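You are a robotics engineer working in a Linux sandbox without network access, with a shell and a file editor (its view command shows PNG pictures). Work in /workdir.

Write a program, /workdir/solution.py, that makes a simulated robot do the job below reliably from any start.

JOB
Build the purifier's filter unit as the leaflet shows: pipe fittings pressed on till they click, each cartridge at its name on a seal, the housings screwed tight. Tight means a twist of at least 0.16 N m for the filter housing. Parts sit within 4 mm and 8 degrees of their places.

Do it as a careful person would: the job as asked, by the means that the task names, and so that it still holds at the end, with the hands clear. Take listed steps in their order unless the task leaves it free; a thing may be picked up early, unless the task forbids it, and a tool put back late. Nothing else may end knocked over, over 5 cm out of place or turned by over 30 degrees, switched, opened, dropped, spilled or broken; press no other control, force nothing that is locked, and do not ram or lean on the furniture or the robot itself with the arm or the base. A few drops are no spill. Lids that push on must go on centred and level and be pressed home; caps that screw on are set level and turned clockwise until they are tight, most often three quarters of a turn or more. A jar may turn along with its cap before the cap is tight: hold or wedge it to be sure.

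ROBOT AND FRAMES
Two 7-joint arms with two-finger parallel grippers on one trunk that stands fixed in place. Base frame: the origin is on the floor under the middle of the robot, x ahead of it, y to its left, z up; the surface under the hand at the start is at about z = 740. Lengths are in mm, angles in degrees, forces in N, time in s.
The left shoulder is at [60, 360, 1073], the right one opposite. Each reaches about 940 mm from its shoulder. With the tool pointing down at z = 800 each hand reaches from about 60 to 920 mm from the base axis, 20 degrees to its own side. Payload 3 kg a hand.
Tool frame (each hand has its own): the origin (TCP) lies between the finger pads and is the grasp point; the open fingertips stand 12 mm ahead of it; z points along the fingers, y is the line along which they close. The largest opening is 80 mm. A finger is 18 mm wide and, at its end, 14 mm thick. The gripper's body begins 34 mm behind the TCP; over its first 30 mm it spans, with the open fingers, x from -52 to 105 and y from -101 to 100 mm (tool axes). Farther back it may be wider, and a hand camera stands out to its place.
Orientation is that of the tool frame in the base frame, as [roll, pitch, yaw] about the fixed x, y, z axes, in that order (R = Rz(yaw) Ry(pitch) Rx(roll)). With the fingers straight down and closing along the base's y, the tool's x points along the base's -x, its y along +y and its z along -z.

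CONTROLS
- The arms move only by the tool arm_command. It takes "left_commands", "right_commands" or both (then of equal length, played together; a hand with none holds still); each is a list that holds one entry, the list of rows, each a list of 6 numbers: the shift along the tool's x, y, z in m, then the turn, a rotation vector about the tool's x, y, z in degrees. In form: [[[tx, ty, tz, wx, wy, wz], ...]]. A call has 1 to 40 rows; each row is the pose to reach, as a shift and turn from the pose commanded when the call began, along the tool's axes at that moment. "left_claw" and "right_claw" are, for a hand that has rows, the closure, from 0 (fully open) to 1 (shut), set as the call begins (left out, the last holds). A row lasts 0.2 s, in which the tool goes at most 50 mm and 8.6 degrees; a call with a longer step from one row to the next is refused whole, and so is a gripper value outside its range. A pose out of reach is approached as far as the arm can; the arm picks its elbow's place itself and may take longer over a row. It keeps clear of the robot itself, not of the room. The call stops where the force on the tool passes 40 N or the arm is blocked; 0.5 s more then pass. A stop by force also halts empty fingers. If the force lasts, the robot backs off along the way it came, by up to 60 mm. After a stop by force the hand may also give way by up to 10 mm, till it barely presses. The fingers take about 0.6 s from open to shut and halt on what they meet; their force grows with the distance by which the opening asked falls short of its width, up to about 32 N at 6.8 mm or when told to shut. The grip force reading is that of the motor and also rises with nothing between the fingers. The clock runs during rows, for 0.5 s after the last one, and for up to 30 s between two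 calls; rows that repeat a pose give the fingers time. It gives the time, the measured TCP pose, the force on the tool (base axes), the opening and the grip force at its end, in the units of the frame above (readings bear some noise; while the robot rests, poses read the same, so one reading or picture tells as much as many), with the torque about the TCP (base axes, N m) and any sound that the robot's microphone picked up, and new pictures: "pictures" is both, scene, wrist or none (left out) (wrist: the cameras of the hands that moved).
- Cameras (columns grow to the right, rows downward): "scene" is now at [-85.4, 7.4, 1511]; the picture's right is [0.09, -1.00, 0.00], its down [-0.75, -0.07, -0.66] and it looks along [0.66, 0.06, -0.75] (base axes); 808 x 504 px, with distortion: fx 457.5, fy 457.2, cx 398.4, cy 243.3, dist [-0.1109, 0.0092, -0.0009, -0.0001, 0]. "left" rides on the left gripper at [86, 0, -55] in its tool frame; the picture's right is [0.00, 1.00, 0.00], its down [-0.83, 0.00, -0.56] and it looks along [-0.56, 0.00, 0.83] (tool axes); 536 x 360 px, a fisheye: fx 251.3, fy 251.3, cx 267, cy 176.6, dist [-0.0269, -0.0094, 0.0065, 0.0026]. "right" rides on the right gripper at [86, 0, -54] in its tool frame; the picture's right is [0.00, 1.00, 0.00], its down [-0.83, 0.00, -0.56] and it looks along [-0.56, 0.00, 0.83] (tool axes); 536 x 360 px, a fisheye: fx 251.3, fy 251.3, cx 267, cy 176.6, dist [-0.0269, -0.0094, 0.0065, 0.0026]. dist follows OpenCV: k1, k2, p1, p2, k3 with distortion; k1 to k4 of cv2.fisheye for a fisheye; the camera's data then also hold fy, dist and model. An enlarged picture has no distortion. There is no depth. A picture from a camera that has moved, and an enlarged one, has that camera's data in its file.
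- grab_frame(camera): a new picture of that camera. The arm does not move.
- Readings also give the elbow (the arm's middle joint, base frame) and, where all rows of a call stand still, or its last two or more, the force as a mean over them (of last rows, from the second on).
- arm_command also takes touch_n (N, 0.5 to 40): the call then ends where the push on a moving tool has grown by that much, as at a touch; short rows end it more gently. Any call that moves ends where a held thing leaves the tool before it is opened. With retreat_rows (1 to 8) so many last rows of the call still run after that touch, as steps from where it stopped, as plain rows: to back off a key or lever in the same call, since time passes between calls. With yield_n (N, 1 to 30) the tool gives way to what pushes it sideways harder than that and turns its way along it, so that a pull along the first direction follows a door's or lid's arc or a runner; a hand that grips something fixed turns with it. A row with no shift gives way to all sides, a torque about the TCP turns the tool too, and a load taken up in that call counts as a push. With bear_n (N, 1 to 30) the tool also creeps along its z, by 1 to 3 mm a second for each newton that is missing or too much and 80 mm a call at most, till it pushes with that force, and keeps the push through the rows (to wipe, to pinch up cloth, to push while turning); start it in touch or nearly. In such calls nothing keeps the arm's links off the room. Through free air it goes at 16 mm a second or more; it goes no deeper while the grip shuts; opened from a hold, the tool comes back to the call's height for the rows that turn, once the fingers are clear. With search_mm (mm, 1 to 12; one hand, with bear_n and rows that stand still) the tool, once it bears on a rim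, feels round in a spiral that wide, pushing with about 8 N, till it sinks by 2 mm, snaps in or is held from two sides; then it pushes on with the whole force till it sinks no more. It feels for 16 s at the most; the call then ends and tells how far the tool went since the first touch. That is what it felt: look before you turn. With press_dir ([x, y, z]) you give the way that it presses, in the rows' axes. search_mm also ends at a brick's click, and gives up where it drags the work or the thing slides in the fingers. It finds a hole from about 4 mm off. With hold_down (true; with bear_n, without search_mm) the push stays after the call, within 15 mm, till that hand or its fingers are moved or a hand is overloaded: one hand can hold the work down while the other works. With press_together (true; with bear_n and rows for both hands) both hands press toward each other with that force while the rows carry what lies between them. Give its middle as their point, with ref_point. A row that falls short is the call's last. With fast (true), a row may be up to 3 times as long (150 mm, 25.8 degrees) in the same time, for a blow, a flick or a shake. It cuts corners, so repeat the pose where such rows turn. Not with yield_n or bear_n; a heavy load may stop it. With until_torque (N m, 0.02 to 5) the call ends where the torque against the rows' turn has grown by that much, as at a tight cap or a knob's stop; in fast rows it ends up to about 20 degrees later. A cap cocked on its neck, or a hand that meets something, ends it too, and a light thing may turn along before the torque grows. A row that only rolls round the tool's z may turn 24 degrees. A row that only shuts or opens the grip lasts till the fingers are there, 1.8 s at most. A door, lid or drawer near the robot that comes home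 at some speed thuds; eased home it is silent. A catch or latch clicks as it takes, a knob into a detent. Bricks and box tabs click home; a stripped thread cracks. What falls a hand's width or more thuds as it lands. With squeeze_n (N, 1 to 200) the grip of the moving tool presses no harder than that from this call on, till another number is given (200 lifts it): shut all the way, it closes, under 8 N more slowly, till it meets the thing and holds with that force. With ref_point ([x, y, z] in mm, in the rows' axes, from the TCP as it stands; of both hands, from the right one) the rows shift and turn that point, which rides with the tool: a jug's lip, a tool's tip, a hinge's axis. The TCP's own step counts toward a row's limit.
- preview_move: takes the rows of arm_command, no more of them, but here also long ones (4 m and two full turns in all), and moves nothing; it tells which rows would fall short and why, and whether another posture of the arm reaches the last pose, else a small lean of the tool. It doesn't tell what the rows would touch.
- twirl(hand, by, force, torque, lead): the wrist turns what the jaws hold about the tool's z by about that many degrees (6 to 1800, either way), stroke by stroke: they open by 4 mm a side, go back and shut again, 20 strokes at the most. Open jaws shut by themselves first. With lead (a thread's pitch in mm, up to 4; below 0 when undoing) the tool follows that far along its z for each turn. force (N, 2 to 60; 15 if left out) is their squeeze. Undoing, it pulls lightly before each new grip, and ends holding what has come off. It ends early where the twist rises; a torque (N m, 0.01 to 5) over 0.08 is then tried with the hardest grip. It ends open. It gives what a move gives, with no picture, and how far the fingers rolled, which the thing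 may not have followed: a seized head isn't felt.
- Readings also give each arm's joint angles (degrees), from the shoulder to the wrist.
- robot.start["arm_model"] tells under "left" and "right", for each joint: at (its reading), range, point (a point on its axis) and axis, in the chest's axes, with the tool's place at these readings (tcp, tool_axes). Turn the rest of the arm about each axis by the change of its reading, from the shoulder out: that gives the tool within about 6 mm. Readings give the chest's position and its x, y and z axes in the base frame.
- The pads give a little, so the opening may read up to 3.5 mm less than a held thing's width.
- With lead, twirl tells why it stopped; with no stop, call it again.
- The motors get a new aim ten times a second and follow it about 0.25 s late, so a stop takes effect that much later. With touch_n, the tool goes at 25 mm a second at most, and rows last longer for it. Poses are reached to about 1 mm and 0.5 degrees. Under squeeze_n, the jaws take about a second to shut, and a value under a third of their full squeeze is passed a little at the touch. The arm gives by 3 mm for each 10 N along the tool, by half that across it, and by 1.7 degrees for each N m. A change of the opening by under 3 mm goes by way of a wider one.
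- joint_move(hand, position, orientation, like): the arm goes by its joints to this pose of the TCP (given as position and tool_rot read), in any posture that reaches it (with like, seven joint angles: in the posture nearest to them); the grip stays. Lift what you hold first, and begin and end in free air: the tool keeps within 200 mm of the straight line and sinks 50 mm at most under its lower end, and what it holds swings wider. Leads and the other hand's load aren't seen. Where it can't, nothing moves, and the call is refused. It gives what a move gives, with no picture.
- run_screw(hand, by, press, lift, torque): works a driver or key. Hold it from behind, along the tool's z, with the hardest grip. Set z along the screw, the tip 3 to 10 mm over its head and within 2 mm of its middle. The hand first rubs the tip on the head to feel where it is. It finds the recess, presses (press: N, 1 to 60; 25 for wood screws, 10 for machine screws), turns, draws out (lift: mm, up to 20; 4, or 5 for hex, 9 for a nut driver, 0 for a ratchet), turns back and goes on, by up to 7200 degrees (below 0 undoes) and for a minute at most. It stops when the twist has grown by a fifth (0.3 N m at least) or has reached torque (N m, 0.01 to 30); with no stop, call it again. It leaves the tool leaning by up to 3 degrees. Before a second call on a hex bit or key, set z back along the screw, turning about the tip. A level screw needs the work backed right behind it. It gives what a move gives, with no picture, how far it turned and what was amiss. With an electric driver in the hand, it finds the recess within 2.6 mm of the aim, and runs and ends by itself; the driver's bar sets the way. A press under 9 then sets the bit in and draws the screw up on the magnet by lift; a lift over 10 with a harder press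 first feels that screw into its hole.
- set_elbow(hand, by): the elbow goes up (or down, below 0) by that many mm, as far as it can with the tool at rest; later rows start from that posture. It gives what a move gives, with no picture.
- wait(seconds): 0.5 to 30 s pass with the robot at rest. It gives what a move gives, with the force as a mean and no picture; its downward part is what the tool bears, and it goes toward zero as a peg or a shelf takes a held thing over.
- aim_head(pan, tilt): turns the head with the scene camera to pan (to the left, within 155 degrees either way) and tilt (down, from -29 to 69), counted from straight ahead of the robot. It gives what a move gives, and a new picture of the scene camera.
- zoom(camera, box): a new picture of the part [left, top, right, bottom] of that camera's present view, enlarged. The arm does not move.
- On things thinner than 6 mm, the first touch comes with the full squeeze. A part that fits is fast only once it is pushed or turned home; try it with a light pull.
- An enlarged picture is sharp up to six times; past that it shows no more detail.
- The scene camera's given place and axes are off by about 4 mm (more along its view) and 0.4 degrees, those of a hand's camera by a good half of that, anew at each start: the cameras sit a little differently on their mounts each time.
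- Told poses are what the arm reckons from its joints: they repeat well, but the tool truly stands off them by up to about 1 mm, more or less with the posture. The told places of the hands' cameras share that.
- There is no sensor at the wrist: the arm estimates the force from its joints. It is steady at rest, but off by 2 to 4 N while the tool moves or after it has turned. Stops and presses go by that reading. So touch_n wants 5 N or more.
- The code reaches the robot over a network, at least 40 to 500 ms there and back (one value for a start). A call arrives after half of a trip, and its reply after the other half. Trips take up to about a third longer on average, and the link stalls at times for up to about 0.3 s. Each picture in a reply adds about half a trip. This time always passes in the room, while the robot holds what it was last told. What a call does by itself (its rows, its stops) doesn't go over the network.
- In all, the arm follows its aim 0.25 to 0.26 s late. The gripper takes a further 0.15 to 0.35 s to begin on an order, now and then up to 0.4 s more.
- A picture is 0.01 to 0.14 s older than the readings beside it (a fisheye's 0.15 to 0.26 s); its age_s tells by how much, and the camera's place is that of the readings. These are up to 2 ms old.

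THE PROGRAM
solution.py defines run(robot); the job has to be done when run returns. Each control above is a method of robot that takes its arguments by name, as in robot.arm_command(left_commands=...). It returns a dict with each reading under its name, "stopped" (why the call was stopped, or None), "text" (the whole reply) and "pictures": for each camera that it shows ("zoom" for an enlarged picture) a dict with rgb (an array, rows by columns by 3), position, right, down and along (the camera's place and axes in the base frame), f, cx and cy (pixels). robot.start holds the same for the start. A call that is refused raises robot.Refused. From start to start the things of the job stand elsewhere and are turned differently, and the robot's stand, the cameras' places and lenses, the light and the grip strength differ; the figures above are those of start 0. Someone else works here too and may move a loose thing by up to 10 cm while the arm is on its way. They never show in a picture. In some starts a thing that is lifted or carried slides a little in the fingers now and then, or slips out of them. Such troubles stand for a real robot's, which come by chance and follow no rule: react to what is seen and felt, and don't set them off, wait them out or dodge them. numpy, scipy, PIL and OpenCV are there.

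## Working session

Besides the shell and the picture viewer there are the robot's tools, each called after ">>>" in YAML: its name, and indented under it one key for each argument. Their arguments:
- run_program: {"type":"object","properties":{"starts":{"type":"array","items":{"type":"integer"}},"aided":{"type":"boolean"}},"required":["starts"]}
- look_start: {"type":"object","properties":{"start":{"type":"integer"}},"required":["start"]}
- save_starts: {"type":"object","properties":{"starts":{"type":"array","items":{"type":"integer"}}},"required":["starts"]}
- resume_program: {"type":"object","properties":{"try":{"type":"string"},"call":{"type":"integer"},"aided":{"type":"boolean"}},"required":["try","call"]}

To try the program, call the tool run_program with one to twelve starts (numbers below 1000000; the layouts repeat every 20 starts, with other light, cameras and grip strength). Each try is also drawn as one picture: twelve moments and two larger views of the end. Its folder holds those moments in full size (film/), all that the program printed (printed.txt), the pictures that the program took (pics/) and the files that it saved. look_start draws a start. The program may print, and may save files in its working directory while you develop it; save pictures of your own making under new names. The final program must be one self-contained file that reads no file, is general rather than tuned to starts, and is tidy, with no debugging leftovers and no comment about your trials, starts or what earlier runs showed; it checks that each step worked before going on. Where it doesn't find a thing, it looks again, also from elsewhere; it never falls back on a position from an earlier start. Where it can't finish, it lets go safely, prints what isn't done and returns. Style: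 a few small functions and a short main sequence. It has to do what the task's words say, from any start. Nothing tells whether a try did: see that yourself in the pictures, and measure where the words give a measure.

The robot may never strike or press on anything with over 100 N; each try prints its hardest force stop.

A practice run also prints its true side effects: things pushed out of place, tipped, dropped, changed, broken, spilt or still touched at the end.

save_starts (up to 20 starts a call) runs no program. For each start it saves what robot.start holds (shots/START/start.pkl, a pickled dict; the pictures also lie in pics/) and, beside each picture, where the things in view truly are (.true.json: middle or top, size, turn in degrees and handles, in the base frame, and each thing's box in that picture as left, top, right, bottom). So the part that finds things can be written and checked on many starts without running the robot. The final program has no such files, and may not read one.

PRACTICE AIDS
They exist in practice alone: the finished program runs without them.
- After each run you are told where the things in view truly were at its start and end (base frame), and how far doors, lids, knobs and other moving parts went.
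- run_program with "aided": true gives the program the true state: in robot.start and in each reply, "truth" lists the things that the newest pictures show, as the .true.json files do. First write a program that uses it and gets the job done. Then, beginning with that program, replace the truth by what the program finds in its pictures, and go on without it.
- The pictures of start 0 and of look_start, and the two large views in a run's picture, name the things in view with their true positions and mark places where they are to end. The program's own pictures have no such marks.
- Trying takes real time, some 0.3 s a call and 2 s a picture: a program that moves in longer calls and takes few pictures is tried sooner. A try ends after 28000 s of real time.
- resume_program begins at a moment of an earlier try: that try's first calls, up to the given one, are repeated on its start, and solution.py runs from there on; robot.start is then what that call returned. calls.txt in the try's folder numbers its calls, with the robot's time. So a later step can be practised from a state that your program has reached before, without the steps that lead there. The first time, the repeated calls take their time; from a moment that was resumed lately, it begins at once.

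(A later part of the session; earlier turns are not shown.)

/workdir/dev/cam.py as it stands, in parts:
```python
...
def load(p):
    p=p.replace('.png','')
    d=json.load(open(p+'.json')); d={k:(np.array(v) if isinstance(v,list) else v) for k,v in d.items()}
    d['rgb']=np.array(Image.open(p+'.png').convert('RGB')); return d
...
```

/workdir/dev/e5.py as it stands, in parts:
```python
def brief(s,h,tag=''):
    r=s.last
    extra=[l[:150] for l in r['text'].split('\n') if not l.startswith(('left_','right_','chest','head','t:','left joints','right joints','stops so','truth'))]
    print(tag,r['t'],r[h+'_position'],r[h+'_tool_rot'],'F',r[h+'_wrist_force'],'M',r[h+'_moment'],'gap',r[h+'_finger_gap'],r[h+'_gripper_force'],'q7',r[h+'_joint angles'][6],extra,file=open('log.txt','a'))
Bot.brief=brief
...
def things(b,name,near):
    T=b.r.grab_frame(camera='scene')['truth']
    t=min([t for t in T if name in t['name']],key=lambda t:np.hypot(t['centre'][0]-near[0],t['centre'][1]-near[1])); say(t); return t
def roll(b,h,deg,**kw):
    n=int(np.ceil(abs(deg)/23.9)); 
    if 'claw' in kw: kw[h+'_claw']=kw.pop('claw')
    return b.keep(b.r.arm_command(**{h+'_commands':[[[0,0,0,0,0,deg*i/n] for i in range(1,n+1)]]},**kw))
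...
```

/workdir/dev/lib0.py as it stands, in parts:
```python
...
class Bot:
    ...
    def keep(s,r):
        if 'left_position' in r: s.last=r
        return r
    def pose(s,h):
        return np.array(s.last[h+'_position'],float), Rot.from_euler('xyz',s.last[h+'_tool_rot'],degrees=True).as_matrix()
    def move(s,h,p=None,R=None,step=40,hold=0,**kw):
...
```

View /workdir/dev/a.png

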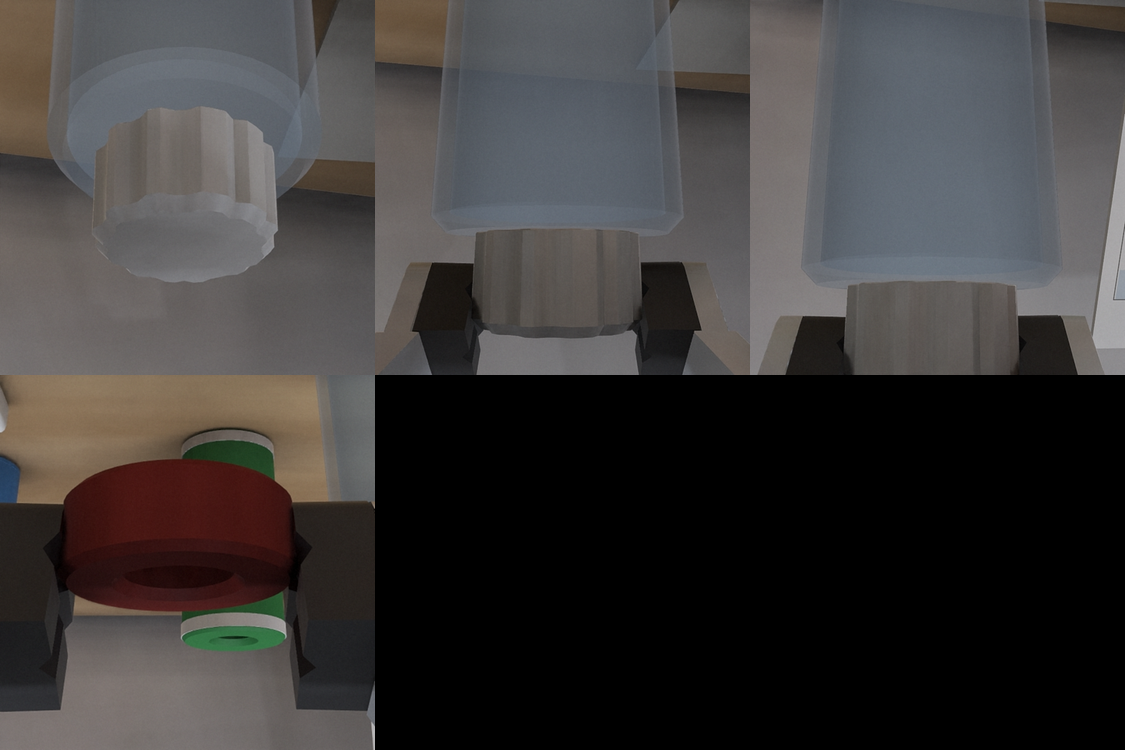

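```bash
cd /workdir
tail -8 runs/007_start1/calls.txt
cat > dev/e6.py <<'E'
def run(robot):
    b=Bot(robot); h='left'
    def st(tag):
        r=b.keep(robot.wait(seconds=1.5)); m=[r['left_moment'][2]]+[robot.wait(seconds=0.5)['left_moment'][2] for i in range(2)]
        T=robot.grab_frame(camera='left')['truth']
        t=min([t for t in T if 'housing' in t['name']],key=lambda t:abs(t['centre'][1]-32)); ba=[t for t in T if 'base' in t['name']][0]
        print(tag,r['left_tool_rot'][2],m,'housing',t['yaw'],t['centre'][2],'base',ba['yaw'],r['left_finger_gap'])
    b.keep(robot.wait(seconds=0.5))
    b.move(h,b.pose(h)[0]+[0,0,2.5]); b.move(h,claw=1,squeeze_n=200); st('shut')
    def turn(d):
        r=b.keep(robot.arm_command(left_commands=[[[0,0,0,0,0,d*i/3] for i in (1,2,3)]]))
        if r['stopped'] or 'heard' in r['text']: print(r['stopped'],r.get('heard'))
    for i in range(5): turn(-8); st('undo')
    for i in range(18): turn(5); st('do')
    b.move(h,claw=0.4); st('open')
E
cat dev/lib0.py dev/e6.py > solution.py
```

```text
44 85.0 s arm_command
45 114.7 s twirl
46 115.1 s grab_frame
47 115.8 s grab_frame
48 129.8 s twirl
49 130.2 s grab_frame
50 130.9 s grab_frame
51 132.8 s arm_command
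```

>>> resume_program:
  try: "007_start1"
  call: 45
  aided: true

```text
start 1: the program ran to its end; ended at 306 s after 127 calls; force stops 0; side effects: none; picture: runs/008_start1/film.png
truly, at the start (base frame, mm): filter base middle [682.0, -7.0, 774.0], turned -89.0 degrees; rubber seal middle [538.0, 144.0, 745.0], turned -72.0 degrees; sediment cartridge middle [555.0, -159.0, 776.0], turned 134.0 degrees; rubber seal middle [437.0, -247.0, 745.0], turned 74.0 degrees; carbon cartridge middle [676.0, 293.0, 776.0], turned -136.0 degrees; rubber seal middle [357.0, 158.0, 745.0], turned 156.0 degrees; membrane cartridge middle [661.0, 207.0, 776.0], turned -52.0 degrees; rubber seal middle [602.0, -327.0, 745.0], turned -56.0 degrees; mineral cartridge middle [752.0, -299.0, 776.0], turned -157.0 degrees; filter housing middle [766.0, 195.0, 800.0], turned -101.0 degrees; filter housing middle [615.0, -253.0, 800.0], turned 131.0 degrees; filter housing middle [781.0, 300.0, 800.0], turned -169.0 degrees; filter housing middle [839.0, -330.0, 800.0], turned 79.0 degrees; link pipe middle [518.0, 89.0, 757.0], turned -142.0 degrees; link pipe middle [469.0, -109.0, 757.0], turned 68.0 degrees; link pipe middle [383.0, -127.0, 757.0], turned -63.0 degrees
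truly, at the end (base frame, mm): filter base middle [625.0, -10.0, 774.0], turned -73.0 degrees; rubber seal middle [538.0, 144.0, 745.0], turned -72.0 degrees; sediment cartridge middle [555.0, -159.0, 776.0], turned 134.0 degrees; rubber seal middle [437.0, -247.0, 745.0], turned 74.0 degrees; carbon cartridge middle [676.0, 293.0, 776.0], turned -136.0 degrees; rubber seal middle [357.0, 158.0, 745.0], turned 156.0 degrees; membrane cartridge middle [661.0, 207.0, 776.0], turned -52.0 degrees; rubber seal middle [602.0, -327.0, 745.0], turned -56.0 degrees; mineral cartridge middle [752.0, -299.0, 776.0], turned -157.0 degrees; filter housing middle [637.0, 32.0, 828.0], turned 79.0 degrees; filter housing middle [615.0, -253.0, 800.0], turned 131.0 degrees; filter housing middle [781.0, 300.0, 800.0], turned -169.0 degrees; filter housing middle [839.0, -330.0, 800.0], turned 79.0 degrees; link pipe middle [508.0, 85.0, 757.0], turned -136.0 degrees; link pipe middle [469.0, -109.0, 757.0], turned 68.0 degrees; link pipe middle [383.0, -127.0, 757.0], turned -63.0 degrees
shut 140.2 [-0.35, -0.33, -0.32] housing 88.0 828.0 base -73.0 32.8
undo 148.0 [-0.07, -0.11, -0.11] housing 95.0 828.0 base -73.0 32.8
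undo 155.9 [0.07, 0.05, 0.09] housing 103.0 828.0 base -73.0 32.8
undo 164.1 [-0.01, -0.03, -0.07] housing 111.0 828.0 base -73.0 32.8
undo 172.2 [-0.08, -0.06, -0.13] housing 119.0 829.0 base -73.0 32.8
undo 180.0 [0.08, 0.09, 0.1] housing 127.0 829.0 base -73.0 32.8
do 175.4 [0.23, 0.14, 0.12] housing 122.0 829.0 base -73.0 32.8
do 170.1 [0.11, 0.06, 0.06] housing 117.0 829.0 base -73.0 32.8
do 165.0 [0.11, 0.12, 0.1] housing 112.0 828.0 base -73.0 32.8
do 160.2 [-0.14, -0.11, -0.09] housing 107.0 828.0 base -73.0 32.8
do 155.5 [0.02, 0.02, -0.01] housing 102.0 828.0 base -73.0 32.8
do 150.6 [0.17, 0.14, 0.13] housing 97.0 828.0 base -73.0 32.8
do 145.6 [0.19, 0.18, 0.19] housing 92.0 828.0 base -73.0 32.8
do 140.8 [0.14, 0.16, 0.17] housing 88.0 828.0 base -73.0 32.8
do 135.7 [0.36, 0.4, 0.39] housing 82.0 828.0 base -73.0 32.8
do 131.7 [0.9, 0.83, 0.95] housing 79.0 828.0 base -73.0 32.8
do 126.3 [0.61, 0.62, 0.61] housing 79.0 828.0 base -73.0 33.2
do 121.2 [0.63, 0.63, 0.51] housing 79.0 828.0 base -73.0 33.2
do 115.6 [0.41, 0.38, 0.37] housing 79.0 828.0 base -73.0 32.8
do 111.4 [0.88, 0.87, 0.75] housing 79.0 828.0 base -73.0 32.8
do 106.6 [0.76, 0.72, 0.74] housing 79.0 828.0 base -73.0 32.8
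do 101.2 [0.71, 0.65, 0.66] housing 79.0 828.0 base -73.0 33.2
do 96.1 [0.41, 0.44, 0.44] housing 79.0 828.0 base -73.0 32.8
do 91.2 [0.56, 0.52, 0.6] housing 79.0 828.0 base -73.0 32.8
open 90.2 [0.11, 0.19, 0.16] housing 79.0 828.0 base -73.0 48.0
```

```bash
cd /workdir
cat > dev/p1_geometry.py <<'E'
"""Builds the purifier's filter unit in the leaflet's order.

Lengths are in mm, angles in degrees, and poses are 4 x 4 matrices. Parts are found by matching
their outlines in pictures; grasps are chosen against a model of the hand and all known things.
"""
from dataclasses import dataclass, field
from itertools import product

import cv2
import numpy as np
from scipy.spatial import ConvexHull
from scipy.spatial.transform import Rotation

TABLE = 740.0


# ---------------------------------------------------------------- poses

def shift(x=0.0, y=0.0, z=0.0):
    pose = np.eye(4)
    pose[:3, 3] = x, y, z
    return pose


def turn(x=0.0, y=0.0, z=0.0):
    """The pose that turns by this rotation vector."""
    pose = np.eye(4)
    pose[:3, :3] = Rotation.from_rotvec([x, y, z], degrees=True).as_matrix()
    return pose


def inverse(pose):
    return np.linalg.inv(pose)


def apply(pose, points):
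    return np.asarray(points, float) @ pose[:3, :3].T + pose[:3, 3]


def rotvec(pose):
    return Rotation.from_matrix(pose[:3, :3]).as_rotvec(degrees=True)


def bearing(vector):
    return np.degrees(np.arctan2(vector[1], vector[0]))


def wrap(angle):
    return (angle + 180) % 360 - 180


def apart(a, b):
    """Level distance between two poses."""
    return np.hypot(*(a[:2, 3] - b[:2, 3]))


def pointing_down(yaw=0.0, tilt=0.0):
    """Tool orientation with the fingers down; a positive tilt lowers the camera's side."""
    return turn(z=yaw) @ turn(y=180 - tilt)


# ---------------------------------------------------------------- shapes

def ring(radius, z=0.0, x=0.0, y=0.0, count=24):
    angle = np.arange(count) * 2 * np.pi / count
    return np.c_[x + radius * np.cos(angle), y + radius * np.sin(angle), np.full(count, z)]


def lathe(*profile, x=0.0, y=0.0):
    """A convex solid of revolution from (height, radius) pairs."""
    return np.vstack([ring(radius, z, x, y) for z, radius in profile])


def block(xs, ys, zs):
    return np.array(list(product(xs, ys, zs)), float)


def rectangle(x0, x1, y0, y1, z):
    return np.array([[x0, y0, z], [x1, y0, z], [x1, y1, z], [x0, y1, z]], float)


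class Shape:
    """A union of convex solids, with flat marks whose edges show from their upper side."""

    def __init__(self, solids, marks=()):
        self.solids, self.marks = list(solids), list(marks)
        self.faces = [np.unique(ConvexHull(s).equations.round(4), axis=0) for s in self.solids]
        corners = np.vstack(self.solids + self.marks)
        self.corners, self.top = corners, corners[:, 2].max()
        self.centre = (corners.min(0) + corners.max(0)) / 2
        self.radius = np.linalg.norm(corners - self.centre, axis=1).max()

    def filled(self, spacing):
        """Points all through the solids, their skins included."""
        clouds = []
        for solid, faces in zip(self.solids, self.faces):
            low, high = solid.min(0), solid.max(0)
            counts = np.ceil((high - low) / spacing).astype(int) + 1
            grid = block(*map(np.linspace, low, high, counts))
            clouds += [grid[(grid @ faces[:, :3].T + faces[:, 3]).max(1) < 1.5], solid[::2]]
        return np.vstack(clouds)

    def hides(self, eye, points):
        """Which points lie behind a solid as seen from the eye (all in the shape's frame)."""
        hidden = np.zeros(len(points), bool)
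        for faces in self.faces:
            height = faces[:, :3] @ eye + faces[:, 3] + 0.3
            slope = (points - eye) @ faces[:, :3].T
            meet = -height / np.where(abs(slope) < 1e-9, 1e-9, slope)
            enter = np.where(slope < 0, meet, 0).max(1)
            hidden |= enter < np.where(slope >= 0, meet, 1).min(1)
        return hidden


def socket(x=0.0):
    return lathe((0, 8.5), (14, 8.5), (16.5, 6), x=x)


def link_shape():
    bend = [apply(shift(8, 0, 20) @ turn(y=-a), ring(6, x=8)) for a in (0, 30, 60, 90)]
    path = [ring(6, 14, x=16)] + bend
    path += [section * [-1, 1, 1] for section in path[::-1]]
    return Shape([socket(-16), socket(16)] + [np.vstack(pair) for pair in zip(path, path[1:])])


def elbow_shape():
    along_x = shift(z=27) @ turn(y=90)
    return Shape([socket(), lathe((14, 6.5), (31, 6.5), (34, 4)),
                  apply(along_x, lathe((0, 6.5), (14, 6.5))),
                  apply(along_x, lathe((14, 5.3), (16, 5.3)))])


def finger_shape(gap):
    """Both fingers and the underside of the hand, in the tool frame."""
    half = gap / 2
    tip = block((-9, 9), (half, half + 14), (-8, 12))
    shank = np.vstack([block((-9, 9), (half + 4, half + 15), (-6,)),
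                       block((-11, 11), (half + 13, half + 28), (-34,))])
    return Shape([tip, shank, tip * [1, -1, 1], shank * [1, -1, 1],
                  block((-24, 24), (-103, 103), (-50, -33))])


def pad_shape(gap):
    """The dark side faces of the pads that the hand's camera looks at, in the tool frame."""
    half = gap / 2
    spans = [(-half - 7, half + 7)] if gap < 1 else [(half, half + 7), (-half - 7, -half)]
    return Shape([], [apply(turn(y=90), rectangle(-12, 8, y0, y1, 9)) for y0, y1 in spans])


DECK, BOSS_TOP, POST_TOP, PIN_TOP = 28.0, 40.0, 68.0, 37.0
POSTS, POST_ROW = (-111, -37, 37, 111), 22.0
PINS, PIN_ROW = (-132, -90, -58, -16, 16, 37, 58, 90, 132), -44.0
LABEL_ROW = -20.0

BASE = Shape(
    [np.vstack([block((-155, 155), (-60, 60), (0, DECK - 2)),
                block((-153, 153), (-58, 58), (DECK,))])]
    + [lathe((DECK, 22), (BOSS_TOP, 22), x=x, y=POST_ROW) for x in POSTS]
    + [lathe((BOSS_TOP, 6), (POST_TOP, 6), x=x, y=POST_ROW) for x in POSTS]
    + [lathe((DECK, 4), (PIN_TOP, 4), x=x, y=PIN_ROW) for x in PINS],
    [rectangle(x - 31, x + 31, LABEL_ROW - 9, LABEL_ROW + 9, DECK) for x in POSTS]
    + [ring(9.5, DECK, x, PIN_ROW) for x in PINS]
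    + [ring(22, BOSS_TOP, x, POST_ROW) for x in POSTS])

SHAPES = {
    'link': link_shape(),
    'elbow': elbow_shape(),
    'restrictor': Shape([socket(), lathe((14, 7), (52, 7), (55, 5.2)), lathe((54, 5.2), (57, 5.2))]),
    'seal': Shape([lathe((0, 13), (1, 14), (9, 14), (10, 13))]),
    'cartridge': Shape([lathe((0, 17), (1, 18), (71, 18), (72, 17))]),
    'housing': Shape([lathe((0, 26), (101, 26), (104, 23)), lathe((104, 16.5), (120, 16.5))],
                     [ring(16.3, 120)]),
}
E
cat > dev/p2_vision.py <<'E'


# ---------------------------------------------------------------- pictures

WOOD = np.array([0.60, 0.445, 0.30], np.float32)


class View:
    """An undistorted picture with its camera's pose, balanced on the colour of the table top."""

    def __init__(self, rgb, pose, focal, centre):
        self.rgb, self.pose, self.focal, self.centre = rgb, pose, focal, np.array(centre, float)
        self.eye = pose[:3, 3]

    @classmethod
    def of(cls, picture, mount_error=np.eye(4)):
        pose = shift(*picture['position'])
        axes = np.c_[picture['right'], picture['down'], picture['along']]
        pose[:3, :3] = Rotation.from_matrix(axes).as_matrix()
        rgb = picture['rgb'].astype(np.float32) / 255
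        hue, saturation, value = cv2.split(cv2.cvtColor(cv2.blur(rgb, (5, 5)), cv2.COLOR_RGB2HSV))
        wood = (abs(hue - 31) < 13) & (abs(saturation - 0.5) < 0.19) & (value > 0.15)
        gain = WOOD / np.median(rgb[wood], 0) if wood.mean() > 0.03 else 0.45 / np.median(rgb)
        return cls(rgb * np.float32(gain), pose @ mount_error, picture['f'],
                   (picture['cx'], picture['cy']))

    def seen_from(self, frame):
        return View(self.rgb, inverse(frame) @ self.pose, self.focal, self.centre)

    def shrunk(self, factor):
        rgb = cv2.resize(self.rgb, None, fx=factor, fy=factor, interpolation=cv2.INTER_AREA)
        return View(rgb, self.pose, self.focal * factor, (self.centre + 0.5) * factor - 0.5)

    def project(self, points):
        local = (points - self.eye) @ self.pose[:3, :3]
        return self.centre + self.focal * local[..., :2] / np.maximum(local[..., 2:], 1.0)

    def scale(self, point):
        """Pixels to the mm at this point."""
        return self.focal / max((point - self.eye) @ self.pose[:3, 2], 20.0)

    def holds(self, pixels, margin=2):
        return np.all((pixels >= margin) & (pixels < np.array(self.rgb.shape[1::-1]) - margin), -1)


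def sample(image, pixels):
    """Values of an image at a 2-D array of pixel positions; zero outside."""
    return cv2.remap(image, pixels.astype(np.float32), None, cv2.INTER_LINEAR)


def colour_maps(view):
    """For each colour of the kit, how much each pixel looks like it, from 0 to 1."""
    def above(values, limit, width):
        return np.clip((values - limit) / width + 0.5, 0, 1)

    red, green, blue = cv2.split(np.log(cv2.GaussianBlur(view.rgb, (0, 0), 0.8) + 0.02))
    warm, cool, light = red - green, blue - green, (red + green + blue) / 3
    plain = above(0.44, warm - cool, 0.16) * above(warm, -0.25, 0.1) * above(0.25, cool, 0.1)
    return {
        'red': above(warm, 0.6, 0.2) * above(cool + 0.3 * warm, -0.02, 0.15),
        'orange': above(warm, 0.52, 0.15) * above(-0.02, cool + 0.3 * warm, 0.15),
        'blue': above(cool, 0.25, 0.15) * above(-0.15, warm, 0.15),
        'green': above(-0.25, warm, 0.15) * above(-0.15, cool, 0.15),
        'black': above(-1.65, light, 0.3) * above(0.3, abs(warm), 0.15) * above(0.4, abs(cool), 0.15),
        'white': plain * above(light, -1.45, 0.3),
        'wood': above(0.14, abs(warm - 0.29), 0.08) * above(0.18, abs(cool + 0.38), 0.08),
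    }


def edge_map(view):
    """Doubled-angle direction of the colour edges, of length 1 where they are strong."""
    logs = np.log(cv2.GaussianBlur(view.rgb, (0, 0), 0.9) + 0.08)
    dx, dy = (cv2.Sobel(logs, -1, *order, scale=1 / 8) for order in ((1, 0), (0, 1)))
    xx, yy, xy = (cv2.GaussianBlur((a * b).sum(2), (0, 0), 0.7)
                  for a, b in ((dx, dx), (dy, dy), (dx, dy)))
    return np.dstack([xx - yy, 2 * xy]) / (xx + yy + 0.035 ** 2)[..., None]


# ---------------------------------------------------------------- fitting outlines

def along_loop(points, pixels, step):
    """Evenly spaced points on a closed curve, with the curve's normals in the picture."""
    sides = np.roll(pixels, -1, 0) - pixels
    lengths = np.hypot(*sides.T) + 1e-9
    ends = np.cumsum(lengths)
    at = np.arange(step / 2, min(ends[-1], 3000 * step), step)
    side = np.searchsorted(ends, at)
    share = 1 - (ends[side] - at) / lengths[side]
    spots = points[side] + share[:, None] * (np.roll(points, -1, 0) - points)[side]
    return spots, (sides / lengths[:, None])[side] @ [[0, -1], [1, 0]]


def outline(view, shape, pose, step=1.5, screens=()):
    """Points on the shape's visible edges (in the view's frame) and their picture normals."""
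    step = max(step * view.scale(apply(pose, shape.centre)), 1.5)
    hulls, loops = [], []
    for solid in shape.solids:
        points = apply(pose, solid)
        pixels = view.project(points)
        order = cv2.convexHull(pixels.astype(np.float32), returnPoints=False).ravel()
        hulls.append(pixels[order])
        loops.append(along_loop(points[order], pixels[order], step))
    owner = np.repeat(np.arange(len(loops)), [len(spots) for spots, _ in loops])
    for mark in (apply(pose, mark) for mark in shape.marks):
        if np.cross(mark[1] - mark[0], mark[2] - mark[1]) @ (view.eye - mark[0]) > 0:
            loops.append(along_loop(mark, view.project(mark), step))
    points, normals = (np.vstack(column) for column in zip(*loops))
    pixels = view.project(points)
    keep, rim = view.holds(pixels), len(owner)
    for index, hull in enumerate(hulls):
        outward = (np.roll(hull, -1, 0) - hull) @ [[0, -1], [1, 0]]
        outward /= np.hypot(*outward.T)[:, None] + 1e-9
        beyond = (pixels[:rim] @ outward.T - (hull * outward).sum(1)).max(1)
        keep[:rim] &= (owner == index) | (beyond > 0.05 * step)
    back = inverse(pose)
    keep[rim:] &= ~shape.hides(apply(back, view.eye), apply(back, points[rim:]))
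    for other, place in screens:
        back = inverse(place)
        keep[keep] = ~other.hides(apply(back, view.eye), apply(back, points[keep]))
    return points[keep], normals[keep]


def find_edges(view, pixels, normals, reach):
    """Distance to the best edge along each normal, and that edge's strength."""
    blur = max(0.7, reach / 12)
    offsets = np.arange(-reach - 3 * blur, reach + 3 * blur + 0.01, blur / 2)
    lines = pixels[:, None] + offsets[:, None] * normals[:, None]
    beside = (normals @ [[0, -1], [1, 0]])[:, None] * blur
    colours = sum(sample(view.rgb, lines + k * beside) for k in (-1.5, 0, 1.5)) / 3
    colours = cv2.GaussianBlur(colours, (13, 1), 2)
    slope = np.linalg.norm(np.gradient(colours, axis=1), axis=2) * 5
    slope *= view.holds(lines, 3 * blur)
    peaks = (slope >= np.roll(slope, 1, 1)) & (slope > np.roll(slope, -1, 1))
    contrast = slope / (colours.mean(2) + 0.1)
    merit = np.sqrt(contrast) * peaks * (abs(offsets) <= reach) * np.exp(-(offsets / reach) ** 2)
    best, rows = np.clip(merit.argmax(1), 1, len(offsets) - 2), np.arange(len(pixels))
    before, peak, after = (slope[rows, best + k] for k in (-1, 0, 1))
    fine = np.clip(0.5 * (before - after) / np.minimum(before + after - 2 * peak, -1e-9), -1, 1)
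    return offsets[best] + fine * blur / 2, contrast[rows, best] * (merit.max(1) > 0)


def fit(sights, pose, spread, reach=4.0, pivot=None, screens=()):
    """Refines a pose on the edges in (view, shape) pairs.

    The spread says how far the pose may be off: along the frame's axes, then about them through
    the pivot. Returns the pose and the share of the visible outline that lies on edges.
    """
    spread = np.maximum(np.r_[spread[:3], np.radians(spread[3:])], 1e-5)
    pivot = pose[:3, 3] if pivot is None else pivot
    start, change, support = pose, np.zeros(6), 0.0
    for stage in (1, 0.6, 0.35, 0.2, 0.12):
        rows, gaps, strengths, slack = [], [], [], []
        for view, shape in sights:
            points, normals = outline(view, shape, pose, shape.radius ** 0.5 / 5, screens)
            if len(points) < 12:
                return start, 0.0
            scale, pixels = view.scale(points.mean(0)), view.project(points)
            width = max(reach * stage * scale, 2.5, 0.8 * scale)
            gap, strength = find_edges(view, pixels, normals, width)
            pull = np.stack([((view.project(points + 0.1 * axis) - pixels) * normals).sum(1) * 10
                             for axis in np.eye(3)], 1)
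            rows.append(np.c_[pull, np.cross(points - pivot, pull)] / scale)
            gaps.append(gap / scale)
            strengths.append(strength)
            slack.append(np.full(len(gap), width / scale / 3))
        rows, gaps, strengths, slack = map(np.concatenate, (rows, gaps, strengths, slack))
        trust, step = np.clip(strengths / 0.12, 0, 1) ** 2, np.zeros(6)
        for _ in range(5):
            weight = trust / (1 + ((gaps - rows @ step) / slack) ** 2) ** 2 / (2 * slack) ** 2
            step = np.linalg.solve((rows.T * weight) @ rows + np.diag(spread ** -2),
                                   rows.T @ (weight * gaps) - change / spread ** 2)
        change += step
        pose = shift(*(pivot + change[:3])) @ turn(*np.degrees(change[3:])) @ shift(*-pivot) @ start
        support = np.mean((abs(gaps - rows @ step) < 1.6 * slack) & (strengths > 0.05))
    return pose, support
E
cat > dev/tools.py <<'E'
import json, pickle, glob, sys, time
from PIL import Image
def loadpic(p):
    p=p.replace('.png','')
    d=json.load(open(p+'.json')); d={k:(np.array(v) if isinstance(v,list) else v) for k,v in d.items()}
    d['rgb']=np.array(Image.open(p+'.png').convert('RGB')); return d
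def draw(view,items,zoom=1,img=None):
    im=np.clip(view.rgb*255,0,255).astype(np.uint8) if img is None else img
    if img is None: im=cv2.resize(im,None,fx=zoom,fy=zoom,interpolation=cv2.INTER_CUBIC)
    for it in items:
        shape,pose=it[:2]
        pts,n=outline(view,shape,pose,1.0)
        for u,v in (view.project(pts)+0.5)*zoom-0.5:
            im[int(round(v))%im.shape[0],int(round(u))%im.shape[1]]=(0,255,255)
        if len(it)>2 and len(pts):
            u,v=view.project(pts).mean(0)*zoom; cv2.putText(im,it[2],(int(u)+10,int(v)),0,0.4,(255,255,0),1)
    return im
def save(name,ims,cols=3):
    h=max(i.shape[0] for i in ims); w=max(i.shape[1] for i in ims); rows=(len(ims)+cols-1)//cols
    out=np.zeros((rows*h,cols*w,3),np.uint8)
    for k,i in enumerate(ims): out[k//cols*h:k//cols*h+i.shape[0],k%cols*w:k%cols*w+i.shape[1]]=i
    Image.fromarray(out).save('/workdir/dev/'+name)
def toolpose(r,h):
    P=shift(*r[h+'_position']); P[:3,:3]=Rotation.from_euler('xyz',r[h+'_tool_rot'],degrees=True).as_matrix(); return P
np.set_printoptions(precision=2,suppress=True,linewidth=150)
E
cat > dev/t1.py <<'E'
for f in ('p1_geometry','p2_vision','tools'): exec(open(f'/workdir/dev/{f}.py').read())
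ims=[];res=[]
for d in sorted(glob.glob('/workdir/runs/006_*')):
    T,log=pickle.load(open(d+'/log.pkl','rb')); log=dict(log); Z=sorted(glob.glob(d+'/pics/*zoom.png'))
    for k,h in enumerate(('left','right')):
        S=[]
        for tag,z in (('shut ',Z[1+k]),('open ',Z[3+k])):
            r=log[tag+h]; S.append((View.of(loadpic(z)).seen_from(toolpose(r,h)),pad_shape(r[h+'_finger_gap'])))
        P,q=fit(S,np.eye(4),[3,3,3,.3,.3,.3],reach=7,pivot=S[0][0].eye)
        e=S[0][0].eye
        print(d[-7:],h,'told',e,'true',apply(inverse(P),e),rotvec(P),round(q,2),r[h+'_finger_gap']); res.append(np.r_[apply(inverse(P),e),rotvec(P),e])
        if len(ims)<4:
            for v,s in S:
                im=draw(v,[(s,P)],3); c=(v.project(np.array([9,0 if len(s.marks)==1 else 43,2.]))*3).astype(int); ims.append(im[c[1]-170:c[1]+170,c[0]-190:c[0]+190])
print(np.mean(res,0),np.std(res,0))
save('a.png',ims,4)
E
python3 dev/t1.py
```

```text
_start0 left told [ 87.31   0.49 -54.45] true [ 87.15  -0.09 -53.13] [-0.02  0.02  0.02] 0.74 79.8
_start0 right told [ 84.6    1.24 -55.84] true [ 81.41   1.49 -52.96] [ 0.04  0.03 -0.02] 0.66 80.0
_start1 left told [ 84.    -0.59 -54.8 ] true [ 84.22  -1.29 -53.5 ] [-0.06 -0.01 -0.01] 0.49 80.0
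_start1 right told [ 86.11  -0.3  -55.9 ] true [ 85.76  -0.63 -54.42] [ 0.02 -0.03  0.08] 0.54 80.0
start10 left told [ 85.1   -1.15 -54.3 ] true [ 82.91   0.91 -52.78] [ 0.   -0.01 -0.05] 0.37 80.0
start10 right told [ 86.79   0.05 -55.4 ] true [ 84.47  -0.11 -52.75] [-0.04 -0.04  0.05] 0.76 79.6
start12 left told [ 86.8    0.31 -54.6 ] true [ 85.08   1.55 -52.04] [-0.04 -0.02 -0.03] 0.65 80.0
start12 right told [ 84.6    1.15 -55.7 ] true [ 82.51   0.6  -56.05] [-0.   -0.01 -0.04] 0.47 79.6
start13 left told [ 86.61  -0.49 -54.7 ] true [ 83.97  -0.63 -53.35] [ 0.02  0.03 -0.09] 0.42 80.0
start13 right told [ 84.7    1.29 -55.59] true [ 84.04  -1.58 -54.31] [ 0.01 -0.02  0.12] 0.76 79.8
start14 left told [ 86.31  -0.09 -54.55] true [ 86.31  -0.13 -54.57] [-0.01  0.    0.05] 0.54 80.1
start14 right told [ 84.41   1.04 -55.59] true [ 85.04   2.68 -56.2 ] [-0.02 -0.02  0.03] 0.77 80.1
start16 left told [ 86.41   0.26 -54.8 ] true [ 86.14  -1.56 -54.64] [-0.   -0.06 -0.01] 0.64 80.0
start16 right told [ 84.2    0.75 -56.15] true [ 83.74   0.05 -55.  ] [ 0.05 -0.02 -0.06] 0.72 80.0
start17 left told [ 83.81   1.16 -54.55] true [ 82.18   0.5  -51.73] [-0.02 -0.02 -0.05] 0.48 79.9
start17 right told [ 85.3   -1.8  -56.05] true [ 86.3   -2.15 -54.65] [ 0.04 -0.03 -0.14] 0.44 79.9
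start18 left told [ 84.41  -1.14 -54.69] true [ 82.55   0.52 -53.88] [-0.    0.01  0.02] 0.56 79.8
start18 right told [ 86.41   0.05 -55.9 ] true [ 87.26   0.25 -57.64] [ 0.07  0.03 -0.05] 0.58 79.8
_start3 left told [ 87.01   0.41 -54.91] true [ 85.89   1.14 -51.75] [-0.08 -0.03  0.09] 0.45 79.8
_start3 right told [ 84.2    1.49 -56.14] true [ 83.67   2.39 -54.65] [ 0.08 -0.01 -0.06] 0.48 79.8
_start5 left told [ 84.3    0.59 -54.3 ] true [ 83.06  -0.58 -51.03] [-0.13 -0.02  0.11] 0.71 79.8
_start5 right told [ 85.6   -1.6  -55.45] true [ 87.32  -0.67 -56.76] [ 0.02  0.   -0.05] 0.64 80.0
_start9 left told [ 86.1    0.95 -54.65] true [ 85.04   1.2  -52.26] [ 0.08 -0.03 -0.07] 0.44 80.0
_start9 right told [ 84.4    0.61 -55.25] true [ 83.59   1.75 -54.19] [0.04 0.01 0.14] 0.6 79.8
[ 84.57   0.23 -53.93   0.    -0.01  -0.    85.39   0.19 -55.18] [1.66 1.23 1.63 0.05 0.02 0.07 1.1  0.92 0.62]
```

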